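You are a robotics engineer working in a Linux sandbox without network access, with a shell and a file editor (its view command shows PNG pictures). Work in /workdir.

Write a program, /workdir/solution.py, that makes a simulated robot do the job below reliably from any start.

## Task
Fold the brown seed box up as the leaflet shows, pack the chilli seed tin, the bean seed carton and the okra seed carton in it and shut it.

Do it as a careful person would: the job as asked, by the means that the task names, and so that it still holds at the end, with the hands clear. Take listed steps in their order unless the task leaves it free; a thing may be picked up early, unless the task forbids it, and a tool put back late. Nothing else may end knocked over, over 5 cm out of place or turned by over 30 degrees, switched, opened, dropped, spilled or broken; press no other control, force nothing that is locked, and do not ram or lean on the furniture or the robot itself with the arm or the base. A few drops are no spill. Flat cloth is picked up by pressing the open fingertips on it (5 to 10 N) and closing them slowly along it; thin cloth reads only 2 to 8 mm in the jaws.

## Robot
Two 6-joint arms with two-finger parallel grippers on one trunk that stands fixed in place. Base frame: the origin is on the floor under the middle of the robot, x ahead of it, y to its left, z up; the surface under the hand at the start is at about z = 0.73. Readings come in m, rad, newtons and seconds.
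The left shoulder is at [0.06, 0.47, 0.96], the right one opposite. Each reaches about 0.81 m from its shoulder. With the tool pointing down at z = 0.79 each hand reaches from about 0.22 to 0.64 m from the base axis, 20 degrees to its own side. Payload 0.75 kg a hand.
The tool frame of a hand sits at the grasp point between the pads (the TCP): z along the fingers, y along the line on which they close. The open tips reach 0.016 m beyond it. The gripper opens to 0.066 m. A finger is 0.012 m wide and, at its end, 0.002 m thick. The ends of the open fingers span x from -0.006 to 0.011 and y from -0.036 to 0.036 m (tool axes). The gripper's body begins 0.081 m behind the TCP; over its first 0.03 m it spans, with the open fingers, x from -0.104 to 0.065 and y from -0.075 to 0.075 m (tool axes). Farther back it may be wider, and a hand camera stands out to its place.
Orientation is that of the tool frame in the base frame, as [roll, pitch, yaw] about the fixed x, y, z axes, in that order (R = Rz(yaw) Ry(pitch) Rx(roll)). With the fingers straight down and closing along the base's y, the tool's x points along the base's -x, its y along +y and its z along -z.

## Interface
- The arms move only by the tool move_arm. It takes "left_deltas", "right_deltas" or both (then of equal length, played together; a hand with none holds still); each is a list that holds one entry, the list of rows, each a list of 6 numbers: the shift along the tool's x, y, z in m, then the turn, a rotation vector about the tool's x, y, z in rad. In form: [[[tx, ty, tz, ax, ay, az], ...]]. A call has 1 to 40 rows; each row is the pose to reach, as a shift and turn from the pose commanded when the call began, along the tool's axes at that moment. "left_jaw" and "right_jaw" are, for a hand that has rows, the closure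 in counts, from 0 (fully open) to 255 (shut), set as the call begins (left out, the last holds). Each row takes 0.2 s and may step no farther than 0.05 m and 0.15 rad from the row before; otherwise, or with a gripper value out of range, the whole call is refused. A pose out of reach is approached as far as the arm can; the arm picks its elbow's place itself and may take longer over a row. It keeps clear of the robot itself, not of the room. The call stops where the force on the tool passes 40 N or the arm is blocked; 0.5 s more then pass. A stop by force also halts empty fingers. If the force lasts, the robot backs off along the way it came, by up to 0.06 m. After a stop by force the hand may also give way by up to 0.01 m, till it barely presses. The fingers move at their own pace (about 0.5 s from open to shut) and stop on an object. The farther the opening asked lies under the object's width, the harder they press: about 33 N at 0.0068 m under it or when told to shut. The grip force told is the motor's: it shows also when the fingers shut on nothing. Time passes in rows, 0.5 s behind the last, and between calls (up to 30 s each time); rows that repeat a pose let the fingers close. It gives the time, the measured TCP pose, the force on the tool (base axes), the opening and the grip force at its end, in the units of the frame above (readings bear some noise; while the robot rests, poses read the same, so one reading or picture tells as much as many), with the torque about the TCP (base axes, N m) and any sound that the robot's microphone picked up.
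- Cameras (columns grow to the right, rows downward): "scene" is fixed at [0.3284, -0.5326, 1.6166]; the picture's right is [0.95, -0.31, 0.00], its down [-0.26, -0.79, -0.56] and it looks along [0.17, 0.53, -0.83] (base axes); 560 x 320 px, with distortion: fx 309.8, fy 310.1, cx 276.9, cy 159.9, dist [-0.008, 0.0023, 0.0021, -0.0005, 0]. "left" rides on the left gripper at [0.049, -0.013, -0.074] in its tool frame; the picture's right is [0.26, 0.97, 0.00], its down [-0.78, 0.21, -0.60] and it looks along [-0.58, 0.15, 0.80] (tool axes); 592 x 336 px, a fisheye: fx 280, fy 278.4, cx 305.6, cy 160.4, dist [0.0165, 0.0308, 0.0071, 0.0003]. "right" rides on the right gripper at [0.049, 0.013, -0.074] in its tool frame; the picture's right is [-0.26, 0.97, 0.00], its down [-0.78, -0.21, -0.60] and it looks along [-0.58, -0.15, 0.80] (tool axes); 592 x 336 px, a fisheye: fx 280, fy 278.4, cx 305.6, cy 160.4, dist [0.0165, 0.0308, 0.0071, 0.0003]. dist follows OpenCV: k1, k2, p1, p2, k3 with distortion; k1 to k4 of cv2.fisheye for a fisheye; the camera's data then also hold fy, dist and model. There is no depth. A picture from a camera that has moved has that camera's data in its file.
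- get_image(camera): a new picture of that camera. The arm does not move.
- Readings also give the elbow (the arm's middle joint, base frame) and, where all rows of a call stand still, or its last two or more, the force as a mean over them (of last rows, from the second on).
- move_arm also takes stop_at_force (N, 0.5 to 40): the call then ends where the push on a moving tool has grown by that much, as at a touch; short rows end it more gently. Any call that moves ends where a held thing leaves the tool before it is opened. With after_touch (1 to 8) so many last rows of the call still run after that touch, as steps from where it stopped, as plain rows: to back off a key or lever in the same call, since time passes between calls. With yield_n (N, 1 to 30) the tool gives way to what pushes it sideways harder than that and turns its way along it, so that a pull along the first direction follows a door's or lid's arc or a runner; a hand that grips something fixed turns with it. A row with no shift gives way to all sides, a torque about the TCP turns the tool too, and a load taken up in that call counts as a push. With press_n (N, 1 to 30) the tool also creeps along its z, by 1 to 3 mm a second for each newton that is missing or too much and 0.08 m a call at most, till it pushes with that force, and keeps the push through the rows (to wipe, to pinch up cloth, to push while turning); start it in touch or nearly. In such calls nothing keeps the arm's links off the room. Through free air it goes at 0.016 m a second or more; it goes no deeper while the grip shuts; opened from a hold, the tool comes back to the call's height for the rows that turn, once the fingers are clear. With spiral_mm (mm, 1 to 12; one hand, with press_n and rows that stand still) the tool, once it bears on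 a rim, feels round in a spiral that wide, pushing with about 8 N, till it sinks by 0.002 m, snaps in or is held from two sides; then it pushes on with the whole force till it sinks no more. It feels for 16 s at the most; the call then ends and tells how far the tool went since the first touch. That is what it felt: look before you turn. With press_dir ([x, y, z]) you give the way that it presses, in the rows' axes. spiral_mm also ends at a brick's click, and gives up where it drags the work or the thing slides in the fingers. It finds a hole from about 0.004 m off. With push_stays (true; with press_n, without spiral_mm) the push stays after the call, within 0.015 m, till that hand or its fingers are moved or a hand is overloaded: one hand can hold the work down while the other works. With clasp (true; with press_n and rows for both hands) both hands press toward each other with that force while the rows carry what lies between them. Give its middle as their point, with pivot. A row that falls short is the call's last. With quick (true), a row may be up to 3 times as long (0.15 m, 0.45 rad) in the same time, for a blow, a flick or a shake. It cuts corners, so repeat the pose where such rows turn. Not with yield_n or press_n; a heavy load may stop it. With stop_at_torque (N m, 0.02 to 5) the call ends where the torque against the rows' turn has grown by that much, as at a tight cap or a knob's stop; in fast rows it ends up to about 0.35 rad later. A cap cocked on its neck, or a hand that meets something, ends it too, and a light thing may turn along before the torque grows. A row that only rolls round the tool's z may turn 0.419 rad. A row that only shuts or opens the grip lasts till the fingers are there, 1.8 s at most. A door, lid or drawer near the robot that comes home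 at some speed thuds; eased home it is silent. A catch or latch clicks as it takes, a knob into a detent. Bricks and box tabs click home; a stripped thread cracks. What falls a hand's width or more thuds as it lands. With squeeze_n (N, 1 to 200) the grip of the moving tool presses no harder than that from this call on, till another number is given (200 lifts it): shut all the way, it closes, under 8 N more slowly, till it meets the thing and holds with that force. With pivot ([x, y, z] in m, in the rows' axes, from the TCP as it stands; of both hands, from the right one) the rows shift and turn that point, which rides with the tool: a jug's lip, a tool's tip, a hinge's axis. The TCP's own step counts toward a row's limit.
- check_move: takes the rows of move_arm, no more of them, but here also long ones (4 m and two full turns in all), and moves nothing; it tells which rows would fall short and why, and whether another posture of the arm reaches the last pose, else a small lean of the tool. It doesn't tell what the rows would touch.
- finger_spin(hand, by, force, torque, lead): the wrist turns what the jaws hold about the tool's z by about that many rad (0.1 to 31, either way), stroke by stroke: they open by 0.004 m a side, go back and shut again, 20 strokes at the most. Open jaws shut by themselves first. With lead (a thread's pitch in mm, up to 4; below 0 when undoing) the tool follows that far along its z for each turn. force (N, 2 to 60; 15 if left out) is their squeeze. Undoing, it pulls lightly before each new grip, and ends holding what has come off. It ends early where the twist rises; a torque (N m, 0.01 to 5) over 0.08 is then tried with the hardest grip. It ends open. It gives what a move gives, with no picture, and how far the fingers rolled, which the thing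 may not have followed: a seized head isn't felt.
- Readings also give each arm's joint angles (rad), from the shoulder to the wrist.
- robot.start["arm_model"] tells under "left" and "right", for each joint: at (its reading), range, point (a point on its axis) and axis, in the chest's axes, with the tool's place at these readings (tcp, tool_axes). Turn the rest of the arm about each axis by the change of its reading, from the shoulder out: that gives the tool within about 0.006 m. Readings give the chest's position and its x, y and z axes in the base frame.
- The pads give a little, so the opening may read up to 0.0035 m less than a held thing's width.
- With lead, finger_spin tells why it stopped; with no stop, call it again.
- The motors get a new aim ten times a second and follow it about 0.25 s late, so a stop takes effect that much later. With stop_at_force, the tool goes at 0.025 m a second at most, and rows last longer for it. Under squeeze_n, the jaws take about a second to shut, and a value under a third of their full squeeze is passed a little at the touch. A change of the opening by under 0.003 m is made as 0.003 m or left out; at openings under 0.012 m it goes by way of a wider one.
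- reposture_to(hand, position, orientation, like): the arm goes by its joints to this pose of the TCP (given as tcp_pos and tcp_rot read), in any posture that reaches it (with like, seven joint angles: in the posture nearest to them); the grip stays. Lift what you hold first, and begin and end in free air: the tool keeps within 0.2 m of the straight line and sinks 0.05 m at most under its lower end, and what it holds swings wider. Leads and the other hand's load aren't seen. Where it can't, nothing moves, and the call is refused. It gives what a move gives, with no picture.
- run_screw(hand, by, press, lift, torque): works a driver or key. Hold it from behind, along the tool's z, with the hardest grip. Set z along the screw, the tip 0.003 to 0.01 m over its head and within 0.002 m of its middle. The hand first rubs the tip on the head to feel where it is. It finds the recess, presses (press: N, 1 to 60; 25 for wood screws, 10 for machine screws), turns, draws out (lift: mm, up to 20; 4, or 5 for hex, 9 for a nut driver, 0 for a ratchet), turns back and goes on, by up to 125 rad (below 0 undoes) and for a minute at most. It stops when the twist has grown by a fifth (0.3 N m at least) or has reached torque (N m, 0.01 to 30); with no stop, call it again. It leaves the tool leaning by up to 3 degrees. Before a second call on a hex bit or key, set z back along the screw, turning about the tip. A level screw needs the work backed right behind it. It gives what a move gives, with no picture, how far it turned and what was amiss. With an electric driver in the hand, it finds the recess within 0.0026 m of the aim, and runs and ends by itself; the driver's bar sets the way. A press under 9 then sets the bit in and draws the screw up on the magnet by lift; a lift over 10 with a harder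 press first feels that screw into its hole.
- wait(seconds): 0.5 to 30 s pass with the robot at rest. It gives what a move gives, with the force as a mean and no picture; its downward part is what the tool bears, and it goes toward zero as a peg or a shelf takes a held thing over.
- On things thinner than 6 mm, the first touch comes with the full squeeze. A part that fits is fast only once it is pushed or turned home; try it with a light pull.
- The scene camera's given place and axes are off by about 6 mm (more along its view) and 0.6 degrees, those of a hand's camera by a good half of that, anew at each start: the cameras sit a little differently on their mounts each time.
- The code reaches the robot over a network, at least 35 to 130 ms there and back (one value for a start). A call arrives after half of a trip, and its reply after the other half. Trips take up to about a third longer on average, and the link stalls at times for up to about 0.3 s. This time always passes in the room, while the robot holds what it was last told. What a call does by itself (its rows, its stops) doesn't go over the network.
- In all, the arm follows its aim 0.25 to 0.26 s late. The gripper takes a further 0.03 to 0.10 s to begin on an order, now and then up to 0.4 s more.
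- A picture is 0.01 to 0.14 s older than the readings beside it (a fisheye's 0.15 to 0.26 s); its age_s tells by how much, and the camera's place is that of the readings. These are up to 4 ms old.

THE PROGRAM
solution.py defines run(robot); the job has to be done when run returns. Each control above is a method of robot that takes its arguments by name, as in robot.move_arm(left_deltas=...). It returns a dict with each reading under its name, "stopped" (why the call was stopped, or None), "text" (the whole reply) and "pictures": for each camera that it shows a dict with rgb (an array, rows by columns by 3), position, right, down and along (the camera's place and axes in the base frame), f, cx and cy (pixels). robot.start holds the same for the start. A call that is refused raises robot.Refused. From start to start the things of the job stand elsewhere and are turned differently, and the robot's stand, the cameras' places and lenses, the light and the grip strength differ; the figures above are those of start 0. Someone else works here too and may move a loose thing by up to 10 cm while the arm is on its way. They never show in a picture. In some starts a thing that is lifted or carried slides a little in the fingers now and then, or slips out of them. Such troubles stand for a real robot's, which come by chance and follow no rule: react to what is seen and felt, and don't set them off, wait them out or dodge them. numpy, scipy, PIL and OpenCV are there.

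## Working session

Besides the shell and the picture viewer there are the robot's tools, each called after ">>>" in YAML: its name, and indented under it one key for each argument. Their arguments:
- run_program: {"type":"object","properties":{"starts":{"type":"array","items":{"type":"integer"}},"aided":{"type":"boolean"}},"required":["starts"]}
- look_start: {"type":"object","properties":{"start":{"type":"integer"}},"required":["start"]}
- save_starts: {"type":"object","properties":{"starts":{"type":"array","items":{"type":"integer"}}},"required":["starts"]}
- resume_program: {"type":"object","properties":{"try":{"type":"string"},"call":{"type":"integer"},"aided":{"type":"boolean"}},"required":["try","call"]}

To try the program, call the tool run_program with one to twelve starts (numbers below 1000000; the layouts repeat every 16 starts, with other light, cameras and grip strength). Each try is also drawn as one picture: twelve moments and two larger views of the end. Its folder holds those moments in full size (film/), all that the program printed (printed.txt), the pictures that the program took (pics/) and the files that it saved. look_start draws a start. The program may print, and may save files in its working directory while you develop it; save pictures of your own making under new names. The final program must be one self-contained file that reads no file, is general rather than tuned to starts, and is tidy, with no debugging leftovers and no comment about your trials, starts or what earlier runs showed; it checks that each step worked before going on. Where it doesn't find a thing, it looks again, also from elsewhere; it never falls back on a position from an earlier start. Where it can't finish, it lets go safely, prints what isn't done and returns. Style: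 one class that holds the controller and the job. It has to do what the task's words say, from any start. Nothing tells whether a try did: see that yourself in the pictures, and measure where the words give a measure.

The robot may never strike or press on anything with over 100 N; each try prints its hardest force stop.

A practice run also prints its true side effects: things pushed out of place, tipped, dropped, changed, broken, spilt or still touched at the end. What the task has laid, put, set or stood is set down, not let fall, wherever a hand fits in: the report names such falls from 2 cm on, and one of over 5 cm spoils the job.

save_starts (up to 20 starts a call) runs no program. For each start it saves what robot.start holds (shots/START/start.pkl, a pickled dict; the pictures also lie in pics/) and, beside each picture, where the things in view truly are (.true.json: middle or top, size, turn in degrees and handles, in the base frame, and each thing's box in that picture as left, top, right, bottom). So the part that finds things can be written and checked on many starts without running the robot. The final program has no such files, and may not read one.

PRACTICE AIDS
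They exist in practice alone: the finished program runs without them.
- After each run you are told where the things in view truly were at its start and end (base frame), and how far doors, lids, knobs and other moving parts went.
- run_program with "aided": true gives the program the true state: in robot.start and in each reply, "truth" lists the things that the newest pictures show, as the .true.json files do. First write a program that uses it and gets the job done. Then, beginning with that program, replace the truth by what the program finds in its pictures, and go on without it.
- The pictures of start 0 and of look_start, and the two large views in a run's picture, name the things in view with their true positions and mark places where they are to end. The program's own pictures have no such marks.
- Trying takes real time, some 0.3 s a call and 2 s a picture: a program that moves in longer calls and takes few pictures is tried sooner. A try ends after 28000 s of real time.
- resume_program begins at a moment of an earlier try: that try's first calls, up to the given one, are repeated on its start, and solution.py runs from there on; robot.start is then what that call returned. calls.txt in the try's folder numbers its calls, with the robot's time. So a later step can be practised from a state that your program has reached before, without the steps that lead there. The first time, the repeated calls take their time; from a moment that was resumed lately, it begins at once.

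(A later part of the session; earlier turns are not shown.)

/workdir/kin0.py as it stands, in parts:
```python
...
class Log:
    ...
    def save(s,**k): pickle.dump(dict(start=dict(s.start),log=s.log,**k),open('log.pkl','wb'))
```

```bash
cd /workdir && cat src/p1*.py && cat src/p5*.py
```

```text
"""Folds the brown seed box, packs the tin and both cartons into it and shuts it.

Lengths are in mm and angles in degrees (joints in rad). The world frame is the base frame lowered
onto the table top. The box frame has its origin under the middle of the box's floor, y toward the
lid and z up; the right hand works on its +x side and the left hand, mirrored, on its -x side.
"""
import itertools
from contextlib import contextmanager
from functools import partial
from types import SimpleNamespace

import cv2
import numpy as np
from scipy.linalg import block_diag
from scipy.spatial.transform import Rotation

LEFT, RIGHT = -1, 1
HANDS = {LEFT: "left", RIGHT: "right"}
X, Y, Z = np.eye(3)
TABLE = 730.0 * Z

# The arms: the fingertips in the tool frame, and each joint's friction band, sag and stiffness.
TIP = np.array([2.7, 0.0, 16.5])
OPEN = 66.0
JOINTS = [0, 1, 3, 4, 5, 6]
PLAY = np.array([2.6, 20.5, 7.0, 3.3, 3.1, 3.3]) * 1e-3
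SAG = np.array([0.0, 3.4, 2.2, 0.0, 0.0, 0.0]) * 1e-3
STIFFNESS = np.array([150.0, 265.0, 227.0, 78.0, 37.0, 10.0])
# Spread of an arm's errors: joint zeros, camera mount (shift, turn), shoulder (shift, turn).
ARM_SPREAD = np.repeat([2.0, 3.5, 0.3, 6.0, 0.6], [6, 3, 3, 3, 3])
# An open finger in the tool frame: three edges of its outline, and points that enclose it.
FINGER_EDGES = [((13.4, 46.3, -10), (7.6, 35.8, 17)), ((5.6, 33.2, 17), (-0.2, 33.2, 17)),
                ((-2.15, 33.2, 17), (-15, 36.7, -20))]
FINGER_PARTS = [[(8, 33, 17), (8, 36, 17), (-2, 33, 17), (-27, 38, -45), (21, 60, -45), (-34, 38, -80), (21, 60, -90)],
                [(0, 40, -38), (22, 40, -42), (14, 76, -36), (24, 76, -42), (27, 76, -90), (0, 76, -110)]]

# What is packed: its size, shape and colour, and its place and turn in the box.
ITEMS = {
    "okra seed carton": SimpleNamespace(size=(60, 40, 20), round=False, colour="yellow", place=(-40, -20), turn=0),
    "bean seed carton": SimpleNamespace(size=(75, 45, 20), round=False, colour="green", place=(38, 0), turn=90),
    "chilli seed tin": SimpleNamespace(size=(51, 51, 20), round=True, colour="red", place=(-33, 34), turn=90),
}
# The width of the tin's round label; a carton's top and its white label, in shares of its size.
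TIN_LABEL = 44.0
CARTON_PRINT = np.array([[(-0.5, -0.5), (0.5, -0.5), (0.5, 0.5), (-0.5, 0.5)],
                         [(-0.44, -0.42), (0.44, -0.42), (0.44, 0.07), (-0.44, 0.07)]])

# Where the arms best reach the box (x, y, yaw) for each part of the job, and how near to that it has to be.
TRAY_SITE, PACK_SITE, SHUT_SITE = (378, 28, -105), (360, 20, -102), (390, 80, -182)
SIDE_SITES = {LEFT: (385, 45, -108), RIGHT: (385, 10, -72)}
LID_SITES = {RIGHT: (335, 85, -112), LEFT: (330, 70, -102)}
NEAR = np.array([11, 18, 4])
# A box frame that stands on the robot itself, with y straight ahead.
AHEAD = (0, 0, -90)
# Points of the box frame up to which the fingers need the table free when they go under the lid.
ELBOW_ROOM = [(150, 300, 0), (190, 200, 0), (-190, 200, 0)]

# The part of the table that is searched, as a map of square cells.
CELL = 4.0
GRID = np.stack(np.meshgrid(np.arange(0, 900, CELL), np.arange(-600, 600, CELL), 0, indexing="ij"), -1)[:, :, 0]


def vec(*values):
    return np.array(values, float)


def unit(v):
    return v / np.linalg.norm(v, axis=-1, keepdims=True)


def sin(angle):
    return np.sin(np.radians(angle))


def cos(angle):
    return np.cos(np.radians(angle))


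def wrap(angle, period=360):
    return (angle + period / 2) % period - period / 2


def rot(turn):
    """The matrix of a rotation vector given in degrees."""
    return cv2.Rodrigues(np.radians(np.asarray(turn, float)))[0]


def turn_of(matrix):
    """The rotation vector of a matrix, in degrees."""
    return Rotation.from_matrix(matrix).as_rotvec(degrees=True)


def tool(tilt, heading=0, roll=0, lean=0):
    """Tool axes for the right hand in the box frame.

    The fingers tilt from straight down toward -x (heading 0) or +y (heading 90). They close in that
    upright plane at roll 0 and across it at roll 90, camera on top. Lean then swings them toward +y.
    """
    down = np.c_[-Y, -X, -Z]
    return rot(X * lean) @ rot(-Z * heading) @ rot(Y * tilt) @ down @ rot(Z * roll)


def fork(tilt, face):
    """Tilted tool axes whose fingers lie as flat as they can on both sides of a panel that looks toward face."""
    return tool(tilt, roll=np.degrees(np.arctan2(face[1], face[2] * sin(tilt))))


def blank():
    """The panels: parent, hinge point, hinge axis, flat outline and the kind of each of its sides.

    A side is a cut edge (c), a fold (f) or of no use to the eye (-).
    """
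    def strip(half, near, far):
        return [(-half, near), (half, near), (half, far), (-half, far)]

    table = {
        "floor": (None, (0, 0), X, strip(91.5, -71.5, 71.5), "----"),
        "front wall": ("floor", (0, -71.5), -X, strip(89, -119.5, -71.5), "f-f-"),
        "wall top": ("front wall", (0, -119.5), -X, strip(88.2, -126.5, -119.5), "----"),
        "inner wall": ("wall top", (0, -126.5), -X, strip(88.2, -171.5, -126.5), "ccfc"),
        "back wall": ("floor", (0, 71.5), X, strip(89, 71.5, 119.5), "f---"),
        "lid": ("back wall", (0, 119.5), X, strip(87, 119.5, 252.5), "f---"),
        "flap": ("lid", (0, 252.5), X, [(-82, 252.5), (82, 252.5), (70.5, 292.5), (-70.5, 292.5)], "fccc"),
    }
    for s, hand in HANDS.items():
        half = {
            "side": ("floor", (91.5 * s, 0), -s * Y, [(91.5, -68), (138.7, -68), (138.7, 68), (91.5, 68)], "-c-f"),
            "front ear": (f"{hand} side", (0, -68), -X,
                          [(94, -126.7), (127.5, -126.7), (138.7, -106.5), (138.7, -68), (94, -68)], "cccf-"),
            "back ear": (f"{hand} side", (0, 68), X,
                         [(94, 68), (138.7, 68), (138.7, 103), (127.5, 124.6), (94, 124.6)], "fcc--"),
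            "wing": ("lid", (87 * s, 0), -s * Y,
                     [(87, 126), (96, 126.5), (106, 135), (115.6, 147.5), (126.3, 170), (126.3, 231), (87, 246.5)],
                     "--ccccf"),
        }
        for name, (parent, hinge, axis, outline, kinds) in half.items():
            table[f"{hand} {name}"] = (parent, hinge, axis, np.multiply(outline, (s, 1)), kinds)

    panels = {}
    for name, (parent, hinge, axis, outline, kinds) in table.items():
        corners = np.c_[outline, np.full(len(outline), 1.5)]
        sides = np.roll(corners, -1, 0) - corners
        outward = unit(np.cross(sides, Z))
        outward *= np.sign(outward[0] @ (corners[0] - corners.mean(0)))
        marks = [(corner + side * t, out, kind == "c")
                 for corner, side, out, kind in zip(corners, sides, outward, kinds) if kind != "-"
                 for t in np.linspace(0, 1, 2 * round(np.linalg.norm(side) / 7) + 1)[1::2]]
        points, normals, cut = (np.array(column) for column in zip(*marks)) if marks else (None,) * 3
        panels[name] = SimpleNamespace(parent=parent, hinge=vec(*hinge, 1.5), axis=axis, corners=corners,
                                       outward=outward, points=points, normals=normals, cut=cut)
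    return panels


PANELS = blank()
HINGES = list(PANELS)[1:]
FLAT = np.vstack([panel.corners for panel in PANELS.values()])
COMPASS = np.c_[cos(np.arange(0, 360, 10)), sin(np.arange(0, 360, 10))]
EDGED = [name for name in HINGES if PANELS[name].points is not None]
FRONT = ("front wall", "wall top", "inner wall")
SIDES = {s: f"{hand} side" for s, hand in HANDS.items()}
EARS = {(s, end): f"{HANDS[s]} {'front' if end < 0 else 'back'} ear" for end in (-1, 1) for s in (RIGHT, LEFT)}


def placed(pose, folds):
    """For each panel the turn and shift that take it from the flat blank into the world."""
    frames = {"floor": (rot(Z * pose[2]), vec(pose[0], pose[1], 0))}
    for name in HINGES:
        panel = PANELS[name]
        axes, origin = frames[panel.parent]
        bend = rot(panel.axis * folds[name])
        frames[name] = (axes @ bend, origin + axes @ (panel.hinge - bend @ panel.hinge))
    return frames


def beyond(hinges):
    """The panels that move with these hinges."""
    names = set(hinges)
    for name in HINGES:
        if PANELS[name].parent in names:
            names.add(name)
    return names


def corners_of(pose, folds):
    """The corners of all panels, in the world."""
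    return np.vstack([PANELS[name].corners @ axes.T + origin for name, (axes, origin) in placed(pose, folds).items()])


def swing(way, angle):
    """The direction of a panel that lay flat along way and is folded up by angle. Its inner face looks 90 further."""
    return way * cos(angle) + Z * sin(angle)


def on_front(wall, top, inner, along, off=0):
    """A point along the inner wall, off its middle toward the inner face, with the three front creases so bent."""
    return (vec(0, -71.5, 1.5) + 48 * swing(-Y, wall) + 7 * swing(-Y, wall + top)
            + along * swing(-Y, wall + top + inner) + off * swing(-Y, wall + top + inner + 90))


def on_lid(wall, lid, along, off=0):
    """A point along the lid, off its middle toward the inner face, with the two back creases so bent."""
    return vec(0, 71.5, 1.5) + 48 * swing(Y, wall) + along * swing(Y, wall + lid) + off * swing(Y, wall + lid + 90)


def clearance(poses, outline, points):
    """For each pose of a convex outline, how far the nearest of the points lies outside it."""
    poses = np.asarray(poses, float)
    offsets = points[:, :2] @ (1, 1j) - (poses[..., :2] @ (1, 1j))[..., None]
    local = offsets * np.exp(-1j * np.radians(poses[..., 2:]))
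    gap = np.full(local.shape, -np.inf)
    for way, extent in zip(COMPASS, (outline[:, :2] @ COMPASS.T).max(0)):
        gap = np.maximum(gap, local.real * way[0] + local.imag * way[1] - extent)
    return gap.min(-1, initial=np.inf)


def edge_points(frames, names):
    """The points along the named panels' edges, in the world."""
    return np.vstack([PANELS[name].points @ frames[name][0].T + frames[name][1] for name in names])


def card_depth(frames, eye, rays):
    """How far each unit ray runs from the eye before it meets the card; infinite if it misses."""
    depth = np.full(len(rays), np.inf)
    for name, (axes, origin) in frames.items():
        panel = PANELS[name]
        start, along = (eye - origin) @ axes, rays @ axes
        run = (1.5 - start[2]) / (along[:, 2] + 1e-12)
        inside = (start + along * run[:, None]) @ panel.outward.T < (panel.corners * panel.outward).sum(1)
        depth = np.where(inside.all(1) & (run > 0), np.minimum(depth, run), depth)
    return depth


def project(lens, camera, points):
    """The pixels of points in a hand's fisheye camera, which stands at camera = (place, axes)."""
    v = (points - camera[0]) @ camera[1]
    radius = np.hypot(v[..., 0], v[..., 1]) + 1e-9
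    angle = np.arctan2(radius, v[..., 2])
    bent = angle * np.polyval([*lens.dist[::-1], 1], angle ** 2)
    return v[..., :2] * (bent / radius)[..., None] * lens.focal + lens.centre


def rays_of(lens, camera, pixels):
    """The unit rays through pixels of a hand's camera, in the world."""
    flat = (pixels - lens.centre) / lens.focal
    angles = np.linspace(0, 1.4, 100)
    angle = np.interp(np.linalg.norm(flat, axis=1), angles * np.polyval([*lens.dist[::-1], 1], angles ** 2), angles)
    return np.c_[unit(flat) * np.sin(angle)[:, None], np.cos(angle)] @ camera[1].T


def sample(image, pixels):
    """The values of an image at fractional pixels; zero outside it."""
    grid = np.clip(pixels, -9, 4000).astype(np.float32).reshape(-1, pixels.shape[-2], 2)
    return cv2.remap(image, grid, None, cv2.INTER_LINEAR).reshape(pixels.shape[:-1] + image.shape[2:])


def filtered(profiles, kernel):
    """Slides a kernel along the last axis."""
    return np.lib.stride_tricks.sliding_window_view(profiles, len(kernel), axis=-1) @ kernel


def peaks(curves):
    """The place (from the middle) and the height of each row's highest point."""
    rows, best = np.arange(len(curves)), curves[:, 1:-1].argmax(1) + 1
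    before, top, after = curves[rows, best - 1], curves[rows, best], curves[rows, best + 1]
    fraction = np.clip(0.5 * (after - before) / np.maximum(2 * top - before - after, 1e-9), -1, 1)
    return best + fraction - (curves.shape[1] - 1) / 2, top


def solve(residuals, start, mean, weight, scale, noise=1.0, rounds=3):
    """Robust least squares with a Gaussian prior. Gives the solution and its information matrix."""
    x = np.array(start, float)
    for _ in range(rounds):
        r = residuals(x)
        jacobian = np.array([residuals(x + step * 1e-3) - r for step in np.eye(len(x))]).T * 1e3
        trust = 1 / (scale ** 2 + r ** 2) / noise ** 2
        information = jacobian.T @ (jacobian * trust[:, None]) + weight
        x -= np.linalg.solve(information, jacobian.T @ (trust * r) + weight @ (x - mean))
    return x, information


    # ---------------------------------------------------------------- moving the box about

    def crowding(self, poses, outline):
        """A penalty for each pose at which the outline comes near another thing."""
        points = [self.obstacles]
        for name, seen in self.items.items():
            rim = COMPASS[::3] if ITEMS[name].round else np.clip(COMPASS[::3] * 2, -1, 1)
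            points.append(seen.place + rim * ITEMS[name].size[:2] / 2 @ rot(Z * seen.yaw).T[:2])
        return np.maximum(0, 25 - clearance(poses, outline, np.vstack(points))) ** 2

    def free_site(self, site, outline):
        """The pose at which the outline best keeps clear of other things, as near to the site as the arms need it."""
        shifts = vec(*itertools.product(range(-15, 1, 5), range(-10, 21, 10), [0]))
        costs = ((shifts / 5) ** 2).sum(1) + self.crowding(site + shifts, outline) / 10
        return site + shifts[costs.argmin()]

    def plan_slide(self, goal):
        """Poses that turn the blank evenly toward the goal while its middle steers round the other things."""
        turn = wrap(goal[2] - self.pose[2])
        count = int(max(abs(turn) / 5, np.linalg.norm((goal - self.pose)[:2]) / 15)) + 2
        places = self.pose[:2] + vec(*itertools.product(range(-200, 201, 10), repeat=2))
        places = places[(np.abs(places - goal[:2]) < np.abs(self.pose - goal)[:2] + 80).all(1)]
        strides = ((places[:, None] - places) ** 2).sum(2) / 10
        overhang = np.maximum(0, self.table_edge + 50 - places[:, 0]) ** 2
        costs, stages = ((places - self.pose[:2]) ** 2).sum(1) * 1e3, []
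        for yaw in self.pose[2] + np.linspace(0, turn, count)[:-1]:
            poses = np.c_[places, np.full(len(places), yaw)]
            totals = costs + self.crowding(poses, FLAT) + overhang + strides
            stages.append((poses, totals.argmin(1)))
            costs = totals.min(1)
        path, index = [vec(*goal[:2], self.pose[2] + turn)], ((places - goal[:2]) ** 2).sum(1).argmin()
        for poses, best in stages[::-1]:
            index = best[index]
            path.insert(0, poses[index])
        return path

    def press_spots(self, path):
        """For each hand a spot of the blank that it reaches all along the path, the two well apart; or None."""
        spots = vec(*itertools.product((-70, -35, 0, 35, 70), (-150, -95, -50, 0, 50, 95, 140, 190, 235), [3]),
                    *itertools.product((-115, 115), (-95, -50, 0, 50, 95), [3]))
        tracks = np.array([spots @ rot(Z * pose[2]).T + vec(*pose[:2], 0) for pose in path])
        handy = {}
        for s, arm in self.arms.items():
            stretch = np.linalg.norm((tracks - arm.points[1])[..., :2], axis=2)
            handy[s] = ((tracks[..., 0] > max(self.table_edge + 10, 270)) & (np.abs(stretch - 485) < 145)).all(0)
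        beside = (tracks[:, :, None, 1] - tracks[:, None, :, 1]).min(0)
        apart = np.linalg.norm(spots[:, None] - spots, axis=2)
        scores = (np.minimum(apart, 300) + beside / 5) * np.outer(handy[LEFT], handy[RIGHT]) * (beside > 140)
        left, right = np.unravel_index(scores.argmax(), scores.shape)
        return {LEFT: tracks[:, left], RIGHT: tracks[:, right]} if scores.max() > 230 else None

    def slide(self, goal):
        """Slides the flat blank one stage toward the goal, under a fingertip of each hand."""
        path = self.plan_slide(goal)[:13]
        tracks = next(filter(None, (self.press_spots(path[:end]) for end in range(len(path), 1, -1))), None)
        if not tracks:
            raise RuntimeError("the blank is out of reach")
        axes = {s: self.at(s, np.zeros(3), tool(20, lean=8), pose=AHEAD)[1] for s in HANDS}
        with self.checked(toward=20):
            self.travel({s: (tracks[s][0] + 70 * Z, axes[s], np.zeros(3)) for s in HANDS}, dict.fromkeys(HANDS, 0))
            for s in HANDS:
                self.pin(s, 14)
            self.move({s: [(point, axes[s], 5.7 * unit(point - before + 1e-6) - 14 * Z)
                           for before, point in zip(track, track[1:])] for s, track in tracks.items()}, step=10)
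            self.pose = path[len(tracks[LEFT]) - 1]
            self.rise(*HANDS, height=60)

    def lay_out(self):
        """Brings the blank between the hands and learns the arms' errors closely from near views of it."""
        stations = [((125, 0, 170), tool(8, roll=-90)), ((110, -90, 80), tool(8, roll=-170)),
                    ((140, 30, 70), tool(22, roll=-80)), ((105, 140, 70), tool(35, 15, roll=-30)),
                    ((120, -20, 70), tool(30)), ((90, -80, 80), tool(25, roll=80))]
        for _ in range(3):
            self.bring_to(SIDE_SITES[LEFT], [(-175, 0, 0)])
            pose, errors = self.pose, {s: arm.errors for s, arm in self.arms.items()}
            with self.guarded():
                if self.fit(self.tour(stations), (18, 10, 5, 3, 3), calibrate=True) > 0.75:
                    return
            self.pose = pose
            for s, arm in self.arms.items():
                arm.errors = errors[s]
            self.look()
        raise RuntimeError("the views of the blank do not agree")

    def grip_wall(self, tilt):
        """Takes the front wall, or a side till that is made, in the left fingers. Gives that grip, so far lifted."""
        def grip(lift, pose=None):
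            return self.at(LEFT, point + lift * Z, axes, pose=pose)

        if self.locked:
            point, axes, least = vec(3, -68, 25), tool(tilt, roll=90), 4
        else:
            angle = self.folds[SIDES[LEFT]]
            point, axes, least = vec(91.5, 0, 1.5) + 27 * swing(X, angle), tool(90 - angle), -1
        self.travel({LEFT: self.at(LEFT, point - 75 * axes[:, 2], axes), RIGHT: self.aside(RIGHT)},
                    {LEFT: 32, RIGHT: 0})
        self.go(LEFT, grip(0), settle=True)
        self.go(LEFT, grip(0), jaws=0, least=4)
        if not least < self.width(LEFT) < 14:
            raise RuntimeError("the wall is not in the fingers")
        return grip

    def drag(self, grip, goal):
        """Draws the gripped box to the goal."""
        way = goal - self.pose
        way[2] = wrap(way[2])
        self.go(LEFT, grip(4), least=2)
        self.go(LEFT, *(grip(4, self.pose + way * t) for t in np.linspace(0, 1, int(abs(way[2]) / 8) + 2)),
                grip(0, goal), step=10)
        self.pose = vec(*goal)

    def bring_to(self, site, room=(), slack=1):
        """Moves the box as near to the site as other things allow, which also keep off the points in room.

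        After a hand has fallen short of a pose, the box is set more nearly where the arms reach best.
        """
        def act(_):
            if self.folds[SIDES[LEFT]] < 38:
                return self.slide(goal)
            with self.checked():
                self.drag(self.grip_wall(6), goal)
                self.withdraw(LEFT, 30)

        goal = self.free_site(site, np.vstack([corners_of(np.zeros(3), self.folds), *room]))
        if self.fell_short:
            goal, slack, self.fell_short = (goal + site) / 2, 0.6, False
        self.achieve("moving the box", lambda: np.all(np.abs(wrap(goal - self.pose)) < slack * NEAR), act, tries=8)
```

View /workdir/runs/087_start1015/film.png

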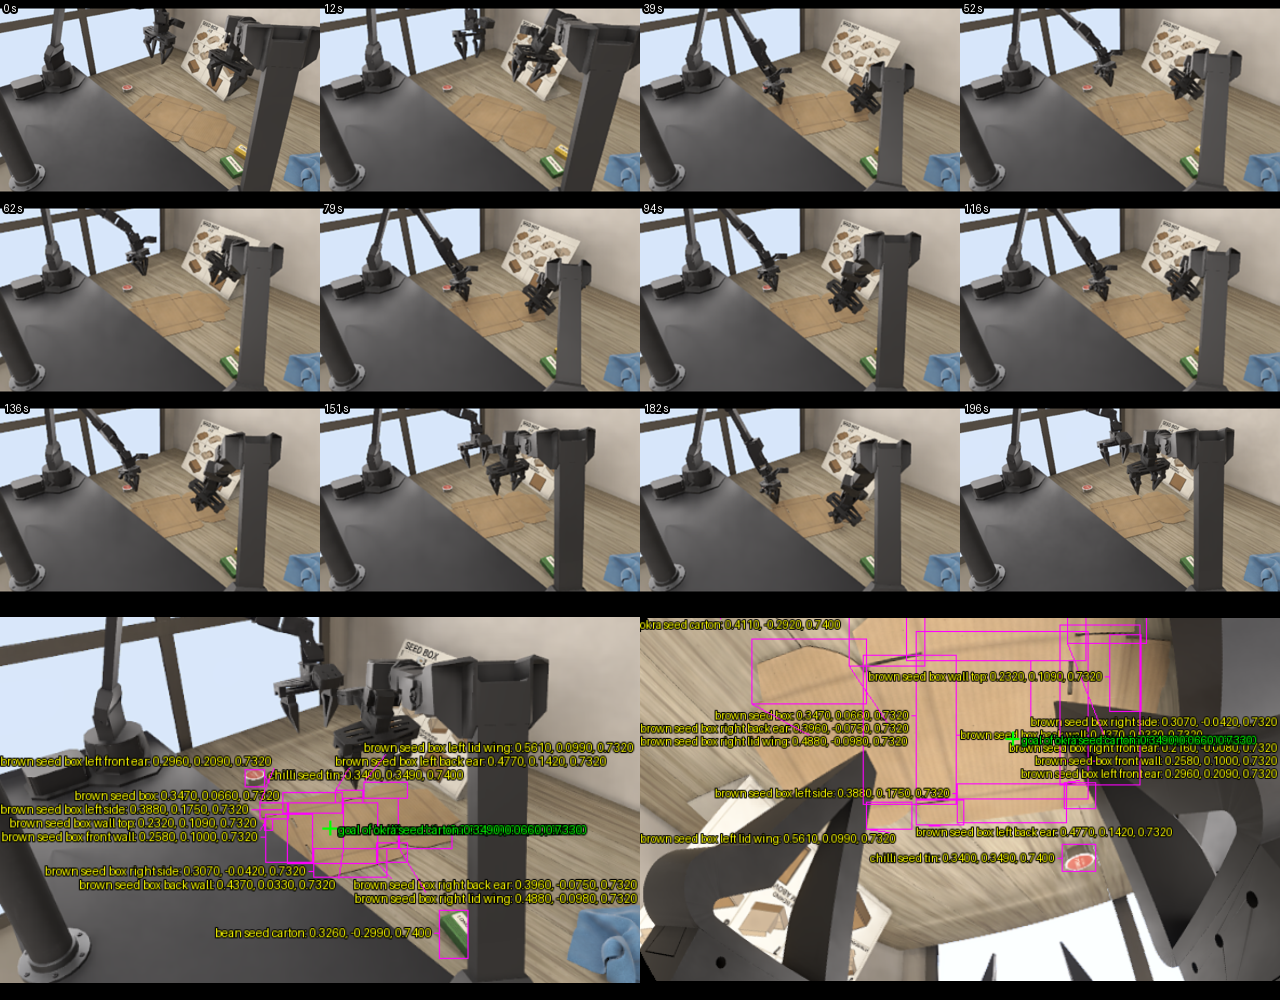

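```bash
cd /workdir && cat runs/087_start1015/calls.txt | cut -c1-220 | head -150; ls runs/087_start1015/film
```

```text
1 1.6 s move_arm
2 1.7 s get_image
3 1.8 s get_image
4 4.0 s move_arm
5 4.1 s get_image
6 4.2 s get_image
7 6.9 s move_arm
8 7.0 s get_image
9 7.0 s get_image
10 10.1 s move_arm
11 10.2 s get_image
12 10.2 s get_image
13 12.3 s move_arm
14 12.3 s get_image
15 12.4 s get_image
16 16.9 s move_arm
17 17.0 s get_image
18 17.1 s get_image
19 26.9 s move_arm
20 28.3 s move_arm
21 29.7 s move_arm
22 31.1 s move_arm
23 32.5 s move_arm
24 39.0 s move_arm
25 41.2 s move_arm
26 46.2 s move_arm
27 46.3 s get_image
28 46.3 s get_image
29 51.6 s move_arm
30 53.0 s move_arm
31 54.4 s move_arm
32 55.8 s move_arm
33 57.2 s move_arm
34 59.3 s move_arm
35 62.3 s move_arm
36 67.6 s move_arm
37 67.6 s get_image
38 67.7 s get_image
39 73.0 s move_arm
40 74.6 s move_arm
41 76.0 s move_arm
42 77.4 s move_arm
43 78.8 s move_arm
44 80.6 s move_arm
45 83.7 s move_arm
46 88.8 s move_arm
47 88.8 s get_image
48 88.9 s get_image
49 94.2 s move_arm
50 95.6 s move_arm
51 97.0 s move_arm
52 98.4 s move_arm
53 99.8 s move_arm
54 101.5 s move_arm
55 104.5 s move_arm
56 109.5 s move_arm
57 109.6 s get_image
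58 109.7 s get_image
59 115.0 s move_arm
60 116.4 s move_arm
61 117.7 s move_arm
62 119.1 s move_arm
63 120.5 s move_arm
64 122.2 s move_arm
65 125.2 s move_arm
66 130.2 s move_arm
67 130.3 s get_image
68 130.3 s get_image
69 135.6 s move_arm
70 137.0 s move_arm
71 138.4 s move_arm
72 139.8 s move_arm
73 141.2 s move_arm
74 142.9 s move_arm
75 146.0 s move_arm
76 151.0 s move_arm
77 151.1 s get_image
78 151.3 s get_image
79 156.6 s move_arm
80 158.0 s move_arm
81 159.4 s move_arm
82 160.7 s move_arm
83 162.1 s move_arm
84 163.7 s move_arm
85 166.9 s move_arm
86 172.1 s move_arm
87 172.2 s get_image
88 172.3 s get_image
89 177.6 s move_arm
90 179.0 s move_arm
91 180.4 s move_arm
92 181.8 s move_arm
93 183.2 s move_arm
94 184.7 s move_arm
95 187.7 s move_arm
96 192.8 s move_arm
97 192.8 s get_image
98 192.9 s get_image
99 195.6 s move_arm
00_0s.png
01_12s.png
02_39s.png
03_52s.png
04_62s.png
05_79s.png
06_94s.png
07_116s.png
08_136s.png
09_151s.png
10_182s.png
11_196s.png
```

```bash
cd /workdir && cat src/p2*.py src/p4*.py
```

```text
class SeedBoxJob:
    """The controller of both arms and the job. A RuntimeError means that an action has miscarried."""

    def __init__(self, robot):
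        self.robot = robot
        self.reply = robot.start
        self.clicks = 0
        self.arms = {}
        for s in HANDS:
            self.set_up_arm(s)
        self.pose = None
        self.folds = dict.fromkeys(HINGES, 0.0)
        self.creased = []
        self.views = []
        self.items = {}
        self.obstacles = None
        self.table_edge = None
        self.locked = False
        self.fell_short = False

    # ---------------------------------------------------------------- the arms

    def set_up_arm(self, s):
        """Takes an arm's model and its camera's data from the start readings."""
        model, picture = self.reply["arm_model"][HANDS[s]], self.reply["pictures"][HANDS[s]]
        chest = np.array(self.reply["chest position"]) * 1e3 - TABLE
        place, axes = self.reading(s)
        camera_axes = rot(turn_of(np.c_[picture["right"], picture["down"], picture["along"]]))
        arm = self.arms[s] = SimpleNamespace(
            zero=np.array(model["at"])[JOINTS], limits=np.array(model["range"])[JOINTS].T,
            points=np.array(model["point"])[JOINTS] * 1e3 + chest, axes=unit(np.array(model["axis"])[JOINTS]),
            tcp=np.array(model["tcp"]) * 1e3 + chest, tool=rot(turn_of(np.array(model["tool_axes"]).T)),
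            mount=((np.array(picture["position"]) * 1e3 - TABLE - place) @ axes, axes.T @ camera_axes),
            lens=SimpleNamespace(focal=vec(picture["f"], picture["fy"]), centre=vec(picture["cx"], picture["cy"]),
                                 dist=np.array(picture["dist"])),
            errors=np.zeros(18), certainty=np.diag(ARM_SPREAD ** -2), clear=None,
            command=(place, axes), slack=np.zeros(6), settled=0, jaws=OPEN)
        arm.joints = self.read_joints(s)
        arm.aim = (*self.tip(s), np.zeros(3))

    def reading(self, s):
        """The TCP's place and axes as the motors tell them."""
        place, angles = self.reply[f"{HANDS[s]}_tcp_pos"], self.reply[f"{HANDS[s]}_tcp_rot"]
        return np.array(place) * 1e3 - TABLE, Rotation.from_euler("xyz", angles).as_matrix()

    def width(self, s):
        return self.reply[f"{HANDS[s]}_gripper_width"] * 1e3

    def read_joints(self, s):
        return self.inverse(s, *self.reading(s), np.array(self.reply[f"{HANDS[s]}_joint angles"])[JOINTS])[0]

    def forward(self, s, joints):
        """The TCP's place and axes by the arm's model, with the joints' points and axes."""
        arm = self.arms[s]
        turn, shift, points, axes = np.eye(3), np.zeros(3), [], []
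        for point, axis, angle in zip(arm.points, arm.axes, np.degrees(joints - arm.zero)):
            points.append(turn @ point + shift)
            axes.append(turn @ axis)
            turn = turn @ rot(axis * angle)
            shift = points[-1] - turn @ point
        return turn @ arm.tcp + shift, turn @ arm.tool, np.array(points), np.array(axes)

    def inverse(self, s, place, axes, joints):
        """The joints, near the given ones, that bring the TCP to a pose, and whether they get there."""
        for _ in range(40):
            tcp, now, points, joint_axes = self.forward(s, joints)
            miss = np.r_[(place - tcp) / 1e3, np.radians(turn_of(axes @ now.T))]
            if np.abs(miss).max() < 2e-5:
                return joints, True
            jacobian = np.c_[np.cross(joint_axes, tcp - points) / 1e3, joint_axes]
            step = np.linalg.solve(jacobian @ jacobian.T + 1e-6 * np.eye(6), jacobian @ miss)
            joints = np.clip(joints + step * min(1, 0.3 / np.abs(step).max()), *self.arms[s].limits)
        return joints, False

    def true_tool(self, s, joints, errors):
        """Where the TCP truly is at these joint readings."""
        shoulder, tilt = self.arms[s].points[1], rot(errors[15:])
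        place, axes = self.forward(s, joints + np.radians(errors[:6]))[:2]
        return shoulder + errors[12:15] + tilt @ (place - shoulder), tilt @ axes

    def tip(self, s, joints=None):
        """The point between the fingertips and the tool's axes."""
        place, axes = self.true_tool(s, self.read_joints(s) if joints is None else joints, self.arms[s].errors)
        return place + axes @ TIP, axes

    def shortfall(self, s):
        """How far the fingertips are from where they were last sent."""
        return np.linalg.norm(self.tip(s)[0] - self.arms[s].aim[0])

    def joints_for(self, s, tip, axes, near):
        """The joint readings that truly bring the fingertips to this pose, or None."""
        arm = self.arms[s]
        shoulder, tilt, offsets = arm.points[1], rot(arm.errors[15:]), np.radians(arm.errors[:6])
        place = shoulder + (tip - axes @ TIP - shoulder - arm.errors[12:15]) @ tilt
        joints, reached = self.inverse(s, place, tilt.T @ axes, near + offsets)
        return joints - offsets if reached else None

    def posture_for(self, s, tip, axes):
        """Like joints_for, but always with the wrist bent downward, wherever the arm now is."""
        for roll in (0, 2, -2):
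            joints = self.joints_for(s, tip, axes, vec(0.8, 0.5, 1.3, 0, 1.2, roll))
            if joints is not None and joints[4] > 0:
                return joints
        return None

    def command_for(self, s, joints, slack, force):
        """The pose to ask for so that the soft joints come to rest here while the fingers exert force."""
        tcp, _, points, axes = self.forward(s, joints)
        links = ((1, (points[1] + points[2]) / 2, 7.85), (2, (points[2] + points[4]) / 2, 7.26),
                 (5, (points[4] + tcp) / 2, 7.36))
        gravity = sum((np.arange(6) <= last) * np.cross(axes, middle - points)[:, 2] * weight
                      for last, middle, weight in links) / 1e3
        push = np.cross(axes, tcp - points) @ force / 1e3
        return self.forward(s, joints + slack * PLAY + gravity * SAG + push / STIFFNESS)[:2]

    # ---------------------------------------------------------------- motion

    @staticmethod
    def interpolate(starts, paths, shift, turn, least=1):
        """Cuts the hands' paths, leg by leg and in step with each other, into short rows."""
        rows, now = {s: [] for s in paths}, dict(starts)
        for leg in range(max(map(len, paths.values()))):
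            ends = {s: path[min(leg, len(path) - 1)] for s, path in paths.items()}
            turns = {s: turn_of(now[s][1].T @ ends[s][1]) for s in paths}
            count = max(least, *(int(max(np.linalg.norm(ends[s][0] - now[s][0]) / shift,
                                         np.linalg.norm(turns[s]) / turn)) + 1 for s in paths))
            for s, end in ends.items():
                for t in np.arange(1, count + 1) / count:
                    row = [a + (b - a) * t for a, b in zip(now[s], end)]
                    row[1] = now[s][1] @ rot(turns[s] * t)
                    rows[s].append(tuple(row))
                now[s] = end
        return rows

    def play(self, rows, jaws, settle, pace=45, **options):
        """Sends rows of (fingertip place, tool axes, force) to the arms.

        With settle the hands end in free air, and what they then miss corrects later commands.
        """
        commands, ends = {s: [] for s in rows}, {}
        for s, path in rows.items():
            joints, slack = self.arms[s].joints, self.arms[s].slack
            for tip, axes, force in path:
                before, joints = joints, self.joints_for(s, tip, axes, joints)
                if joints is None:
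                    raise RuntimeError(f"the {HANDS[s]} hand cannot reach {tip.round()}")
                slack = np.clip(slack + (joints - before) / 0.002, -1, 1)
                commands[s].append(self.command_for(s, joints, slack, force))
            ends[s] = joints, slack, path[-1]
        commands = self.interpolate({s: self.arms[s].command for s in rows}, commands, pace, 8)
        for first in range(0, max(map(len, commands.values())), 40):
            self.send({s: path[first:first + 40] for s, path in commands.items()}, jaws, options)
        for s in rows:
            arm = self.arms[s]
            arm.joints, arm.slack, arm.aim = ends[s]
            if settle:
                arm.settled += 1
                gain = max(0.3, 1 / arm.settled)
                wanted, got = self.forward(s, arm.joints), self.reading(s)
                arm.command = (arm.command[0] + gain * (got[0] - wanted[0]),
                               rot(gain * turn_of(got[1] @ wanted[1].T)) @ arm.command[1])

    def send(self, commands, jaws, options):
        """Makes one call of move_arm, and raises if that is refused, stopped or falls short."""
        call = {"squeeze_n": 200, **options} if 0 in jaws.values() else dict(options)
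        for s, path in commands.items():
            place, axes = self.arms[s].command
            call[f"{HANDS[s]}_deltas"] = [[np.r_[(p - place) @ axes / 1e3, np.radians(turn_of(axes.T @ a))].tolist()
                                           for p, a in path]]
            if jaws.get(s) is not None:
                self.arms[s].jaws = jaws[s]
                call[f"{HANDS[s]}_jaw"] = int(np.clip(round(255 * (1 - jaws[s] / OPEN)), 0, 255))
        try:
            self.reply = self.robot.move_arm(**call)
        except self.robot.Refused as refusal:
            raise RuntimeError(f"a move was refused: {refusal}") from None
        self.clicks += self.reply["text"].count("click")
        for s, path in commands.items():
            self.arms[s].command = path[-1]
        short = [line for line in self.reply["text"].splitlines() if "out of reach" in line]
        if self.reply["stopped"] or short:
            for s, arm in self.arms.items():
                arm.command, arm.joints, arm.settled = self.reading(s), self.read_joints(s), 0
                arm.aim = (*self.tip(s), np.zeros(3))
            raise RuntimeError(f"a move was cut short: {self.reply['stopped'] or short[0]}")

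    def move(self, paths, jaws=None, step=25, least=1, hold=0, settle=False, **options):
        """Leads one hand or both through their poses along straight lines."""
        rows = self.interpolate({s: self.arms[s].aim for s in paths}, paths, step, 6, least)
        self.play({s: path + path[-1:] * (hold + settle) for s, path in rows.items()}, jaws or {}, settle, **options)

    def go(self, s, *path, jaws=None, **options):
        """Like move, for one hand."""
        self.move({s: path}, {s: jaws}, **options)

    def travel(self, goals, jaws=None):
        """Takes one hand or both through free air to a pose, evenly in their joints; they roll while high."""
        ends = {s: self.posture_for(s, *goal[:2]) for s, goal in goals.items()}
        count = 1
        for s, end in ends.items():
            if end is None:
                raise RuntimeError(f"the {HANDS[s]} hand cannot reach {goals[s][0].round()}")
            way = [self.tip(s, joints) for joints in np.linspace(self.arms[s].joints, end, 6)]
            for (a, a_axes), (b, b_axes) in zip(way, way[1:]):
                count = max(count, np.linalg.norm(b - a) / 6.5, np.linalg.norm(turn_of(a_axes.T @ b_axes)) / 1.4)
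        rows = {}
        for s, end in ends.items():
            start, shares = self.arms[s].joints, np.linspace(np.zeros(6), 1, int(count) + 2)[1:]
            rising = goals[s][0][2] > self.arms[s].aim[0][2]
            shares[:, 5] = shares[:, 5] ** 2 if rising else 1 - (1 - shares[:, 5]) ** 2
            rows[s] = [(*self.tip(s, joints), np.zeros(3)) for joints in start + (end - start) * shares] + [goals[s]]
        self.play(rows, jaws or {}, True)

    def wait(self, seconds):
        self.reply = self.robot.wait(seconds=seconds)
        self.clicks += self.reply["text"].count("click")

    def at(self, s, point, axes, force=0, pose=None):
        """The world pose for one given in the box frame, mirrored for the left hand.

        A plain number for the force presses straight down.
        """
        pose = self.pose if pose is None else pose
        turn = rot(Z * pose[2]) @ np.diag([s, 1, 1])
        force = -force * Z if np.isscalar(force) else force
        return vec(pose[0], pose[1], 0) + turn @ point, turn @ axes @ np.diag([1, s, 1]), turn @ force

    def finger(self, s, point, axes, opening, force=0):
        """Like at, but for the inner face of the lower finger of a hand that is open so wide."""
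        return self.at(s, point + axes[:, 1] * opening / 2, axes, force)

    def aside(self, s):
        """A pose in which the hand is out of the way."""
        return self.at(s, (250, 360, 200), tool(10, roll=-45), pose=AHEAD)

    def pin(self, s, force):
        """Lowers the shut fingers from where they hover and presses the card onto the table with them."""
        place, axes, _ = self.arms[s].aim
        spot, slack = place * (1, 1, 0), np.zeros(3)
        self.go(s, (spot + 15 * Z, axes, slack), jaws=0, settle=True)
        self.go(s, (spot + 3 * Z, axes, slack), (spot + 3 * Z, axes, -force * Z), least=2)

    def rise(self, *hands, height=95, jaws=None):
        """Takes the load off the hands and lifts them straight up."""
        paths = {}
        for s in hands:
            place, axes, _ = self.arms[s].aim
            paths[s] = [(place + up * Z, axes, np.zeros(3)) for up in (0, 6, max(height - place[2], 10))]
        self.move(paths, dict.fromkeys(hands, jaws), least=2 if jaws is None else 3)

    def withdraw(self, s, jaws):
        """Opens the fingers so wide and draws them back along themselves."""
        place, axes, _ = self.arms[s].aim
        self.go(s, *((place - back * axes[:, 2], axes, np.zeros(3)) for back in (0, 8, 75)), jaws=jaws, least=3)

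    def let_go(self):
        """Frees the hands from whatever they hold or touch: both at once, else one by one."""
        for hands in ((LEFT, RIGHT), (LEFT,), (RIGHT,)):
            try:
                self.rise(*hands, height=140, jaws=min(max(map(self.width, hands)) + 12, OPEN))
                if len(hands) == 2:
                    return
            except RuntimeError as trouble:
                print(f"While letting go, {trouble}.")

    # ---------------------------------------------------------------- looking

    def photograph(self, poses):
        """Takes the open hands to these poses and a picture with each."""
        self.travel(poses, dict.fromkeys(poses, OPEN))
        views = [self.snap(s) for s in poses]
        for view in views:
            if self.arms[view.s].clear is not None:
                self.develop(view)
        return views

    def tour(self, stations, pose=None):
        """Pictures of both hands from each station, which is given in the box frame."""
        return [view for point, axes in stations
                for view in self.photograph({s: self.at(s, point, axes, pose=pose) for s in HANDS})]

    def interpret(self, views, doubts):
        """Updates the box's pose and folds. Doubts gives the range of each hinge that may have moved far."""
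        self.fit(views, (28, 18, 10, 5), [name for name in EDGED if name not in beyond(doubts)])
        for hinge, (low, high) in doubts.items():
            self.scan(views, hinge, low, high)
        self.creased += [hinge for hinge in doubts if hinge not in self.creased]
        return self.fit(views, (5, 3, 3), loose=self.creased)

    def look(self, *outcomes, toward=0):
        """Measures the box from both sides, so far toward the lid; from elsewhere too if it is not as expected.

        Each outcome gives the ranges in which hinges may now stand. The one that shows best is taken.
        """
        pose, folds, self.views = self.pose, self.folds, []
        frame = vec(min(pose[0], 450 - toward), np.clip(pose[1], -40, 100), np.clip(wrap(pose[2] + 90), -14, 14) - 90)
        height = 170 if folds["back wall"] < 20 else 210
        for station in (((125, toward, height), tool(8, roll=-90)),
                        ((100, toward - 30, height + 40), tool(14, roll=-20))):
            self.views += self.tour([station], frame)
            for lost in (False, True):
                found = []
                for ranges in outcomes or [{}]:
                    moved = {name: (low + high) / 2 for name, (low, high) in ranges.items()
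                             if not low - 5 < folds[name] < high}
                    self.pose, self.folds = pose, {**folds, **moved}
                    if lost:
                        self.search(self.views, pose[2] + np.arange(-42, 43, 6))
                    found.append((self.interpret(self.views, ranges), self.pose, self.folds))
                quality, self.pose, self.folds = max(found, key=lambda result: result[0])
                if quality > 0.55:
                    return
        self.pose, self.folds = pose, folds
        raise RuntimeError("the box could not be made out")

    def survey(self):
        """Looks over the whole table, finds the things and learns roughly how far the arms' readings are off."""
        stations = [((150, 270, 280), tool(0)), ((230, 300, 270), tool(0, lean=-20, roll=35)),
                    ((170, 400, 280), tool(0, lean=16)), ((130, 440, 250), tool(14, roll=-50, lean=8)),
                    ((130, 330, 250), tool(16, roll=-80, lean=-8)), ((130, 330, 230), tool(22, roll=10))]
        for shift in (vec(0, 0, 0), vec(20, 20, -50)):
            views = self.tour([(point + shift, axes) for point, axes in stations], AHEAD)
            for s, arm in self.arms.items():
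                arm.errors = np.zeros(18)
                self.find_fingers(s, views)
            for view in views:
                self.develop(view)
            self.pose = vec(400, 0, 0)
            self.search(views, range(0, 360, 6))
            if self.fit(views, (40, 28, 18, 10, 5, 3), calibrate=True) > 0.6:
                break
        else:
            raise RuntimeError("the blank could not be made out")
        for view in views:
            self.develop(view)
        self.table_edge = corners_of(self.pose, self.folds)[:, 0].min()
        self.items = {name: self.sight(views, name) or self.seek(name) for name in ITEMS}
        points = self.find_obstacles(views)
        self.obstacles = points[[
            clearance(self.pose, FLAT, point[None]) > 5
            and all(np.linalg.norm(point - seen.place) > 75 for seen in self.items.values()) for point in points]]

    def achieve(self, what, done, action, tries=4):
        """Repeats an action, which is told the number of the try, till done() holds."""
        for attempt in range(tries):
            if done():
                return
            action(attempt)
        if not done():
            raise RuntimeError(f"{what} did not work")

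    @contextmanager
    def guarded(self):
        """Frames a handling: the hands let go if it miscarries."""
        try:
            yield
        except RuntimeError as trouble:
            print(f"Letting go, as {trouble}.")
            self.fell_short = "reach" in str(trouble)
            self.let_go()

    @contextmanager
    def checked(self, *outcomes, toward=0):
        """Like guarded, and the box is measured afterward."""
        with self.guarded():
            yield
        self.look(*outcomes, toward=toward)
```

```bash
cd /workdir && ls runs/087_start1015/pics | grep png | head -40; python3 -c "
from PIL import Image
import glob
fs=sorted(glob.glob('runs/087_start1015/pics/*.png'))
print(len(fs))
sel=[f for f in fs if any(k in f for k in ['027_','028_','037_','038_','097_','098_'])]
print(sel)
if not sel: sel=fs[-16:-12]+fs[-2:]
ims=[Image.open(f) for f in sel]
W=Image.new('RGB',(592*2,336*3))
for i,im in enumerate(ims[:6]): W.paste(im,((i%2)*592,(i//2)*336))
W.save('/tmp/a.png')
im=Image.open('runs/087_start1015/film/10_182s.png'); print(im.size); im.resize((im.width*2,im.height*2),Image.LANCZOS).save('/tmp/b.png')
"
```

```text
000_left.png
000_right.png
000_scene.png
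002_left.png
003_right.png
005_left.png
006_right.png
009_left.png
010_right.png
012_left.png
013_right.png
016_left.png
017_right.png
019_left.png
020_right.png
033_left.png
034_right.png
047_left.png
048_right.png
060_left.png
061_right.png
073_left.png
074_right.png
085_left.png
086_right.png
098_left.png
099_right.png
110_left.png
111_right.png
122_left.png
123_right.png
31
['runs/087_start1015/pics/098_left.png']
(640, 400)
```

View /tmp/a.png

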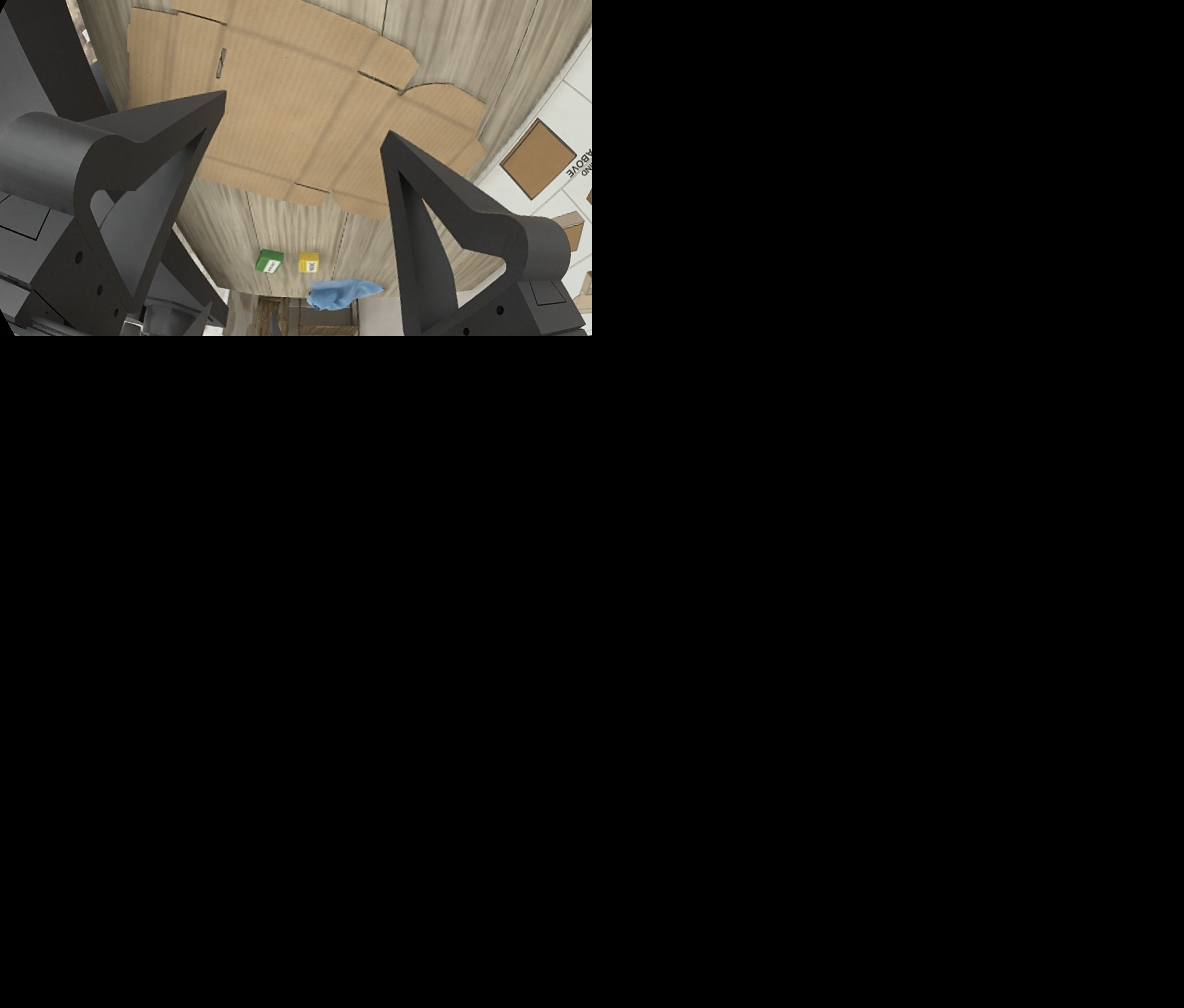

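View /tmp/b.png

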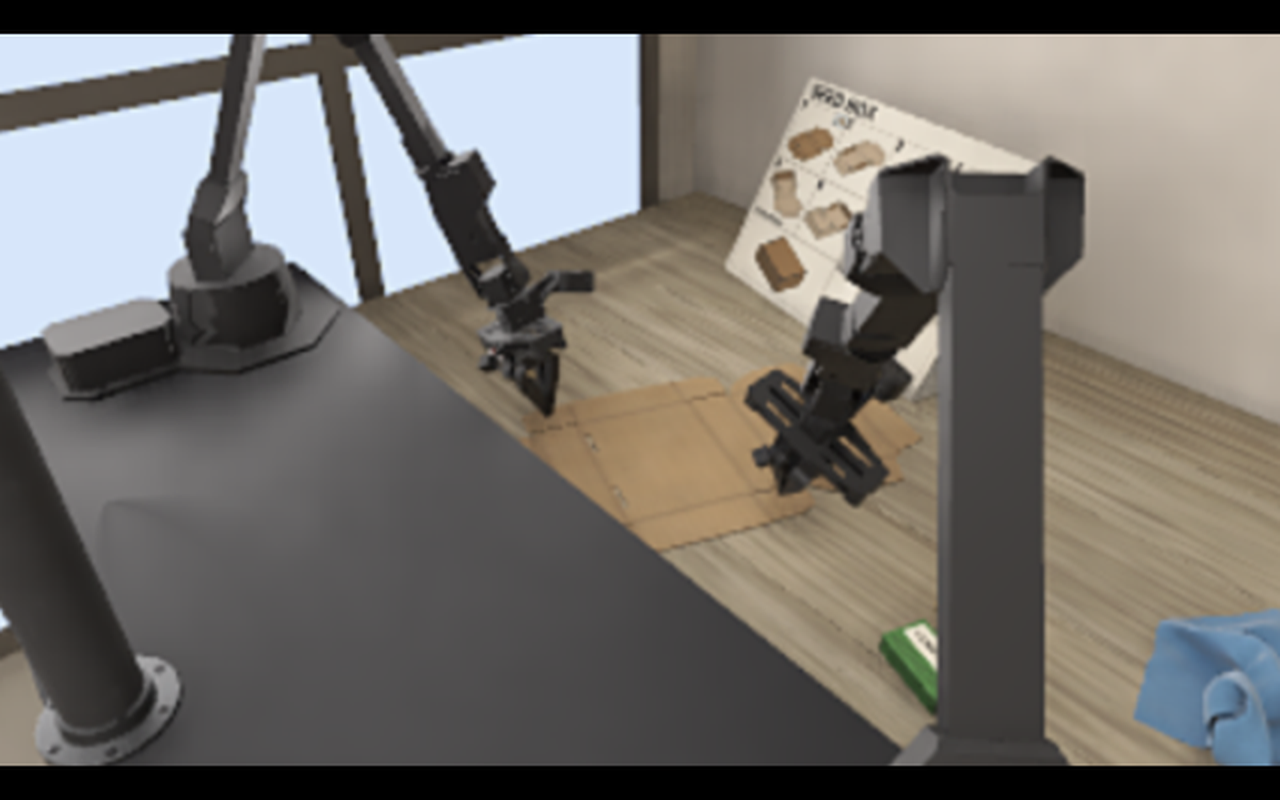

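```bash
cd /workdir && cat mk.py && cat tr.sh last.sh && python3 mk.py last=1 && ls src
```

```text
"""mk.py [final] [keep=runs/x/keepN.pkl] [last=N] [truth=1]"""
import sys,glob,pickle,zlib
src=''.join(open(f).read() for f in sorted(glob.glob('/workdir/src/p?.py')))
if 'final' not in sys.argv:
    o=dict(a.split('=') for a in sys.argv[1:]); k=o.pop('keep',None); K=open(k,'rb').read() if k else None
    if K: print('resume',k.split('/keep')[0],'call',pickle.loads(zlib.decompress(K))[1])
    x=o.pop('exp',None)
    src+=open('/workdir/dev.py').read()+(open(x).read()+'\nDev.run=exp\n' if x else '')+f'OPT={ {a:eval(b) for a,b in o.items()} }\nKEPT={K!r}\n'
open('/workdir/solution.py','w').write(src); compile(src,'s','exec')
# tr.sh dirglob from to
awk -v a=${2:-0} -v b=${3:-9999} '{n=substr($1,2)+0} n>=a&&n<=b' runs/$1*/trace.txt | grep -v " photograph \| rise \| pin " | cut -c1-170
n=$(ls runs | tail -1 | cut -d_ -f1); for d in runs/${1:-$n}_*; do echo "== $d"; awk '/^STEP/{printf "S%s%s ",$2,$(NF-1);next} /^  look/{x=$0; gsub(/[lr][fb]e=[^ ]*/,"",x); if(x!~/!/ && substr($2,2)+0>=0.7 || /l=[0-9]*\(9[345]\)/)next} /click/{next} {print "\n" $0}' $d/out.txt | sed 's/ (the readings are.*//; s/; the commanded pose.*//; s/a move was cut short: //; s/the force on the tool passed its limit at//' | grep -v '^$' | cut -c1-170; done
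p1.py
p2.py
p3.py
p4.py
p5.py
p6.py
p7.py
p8.py
p9.py
```

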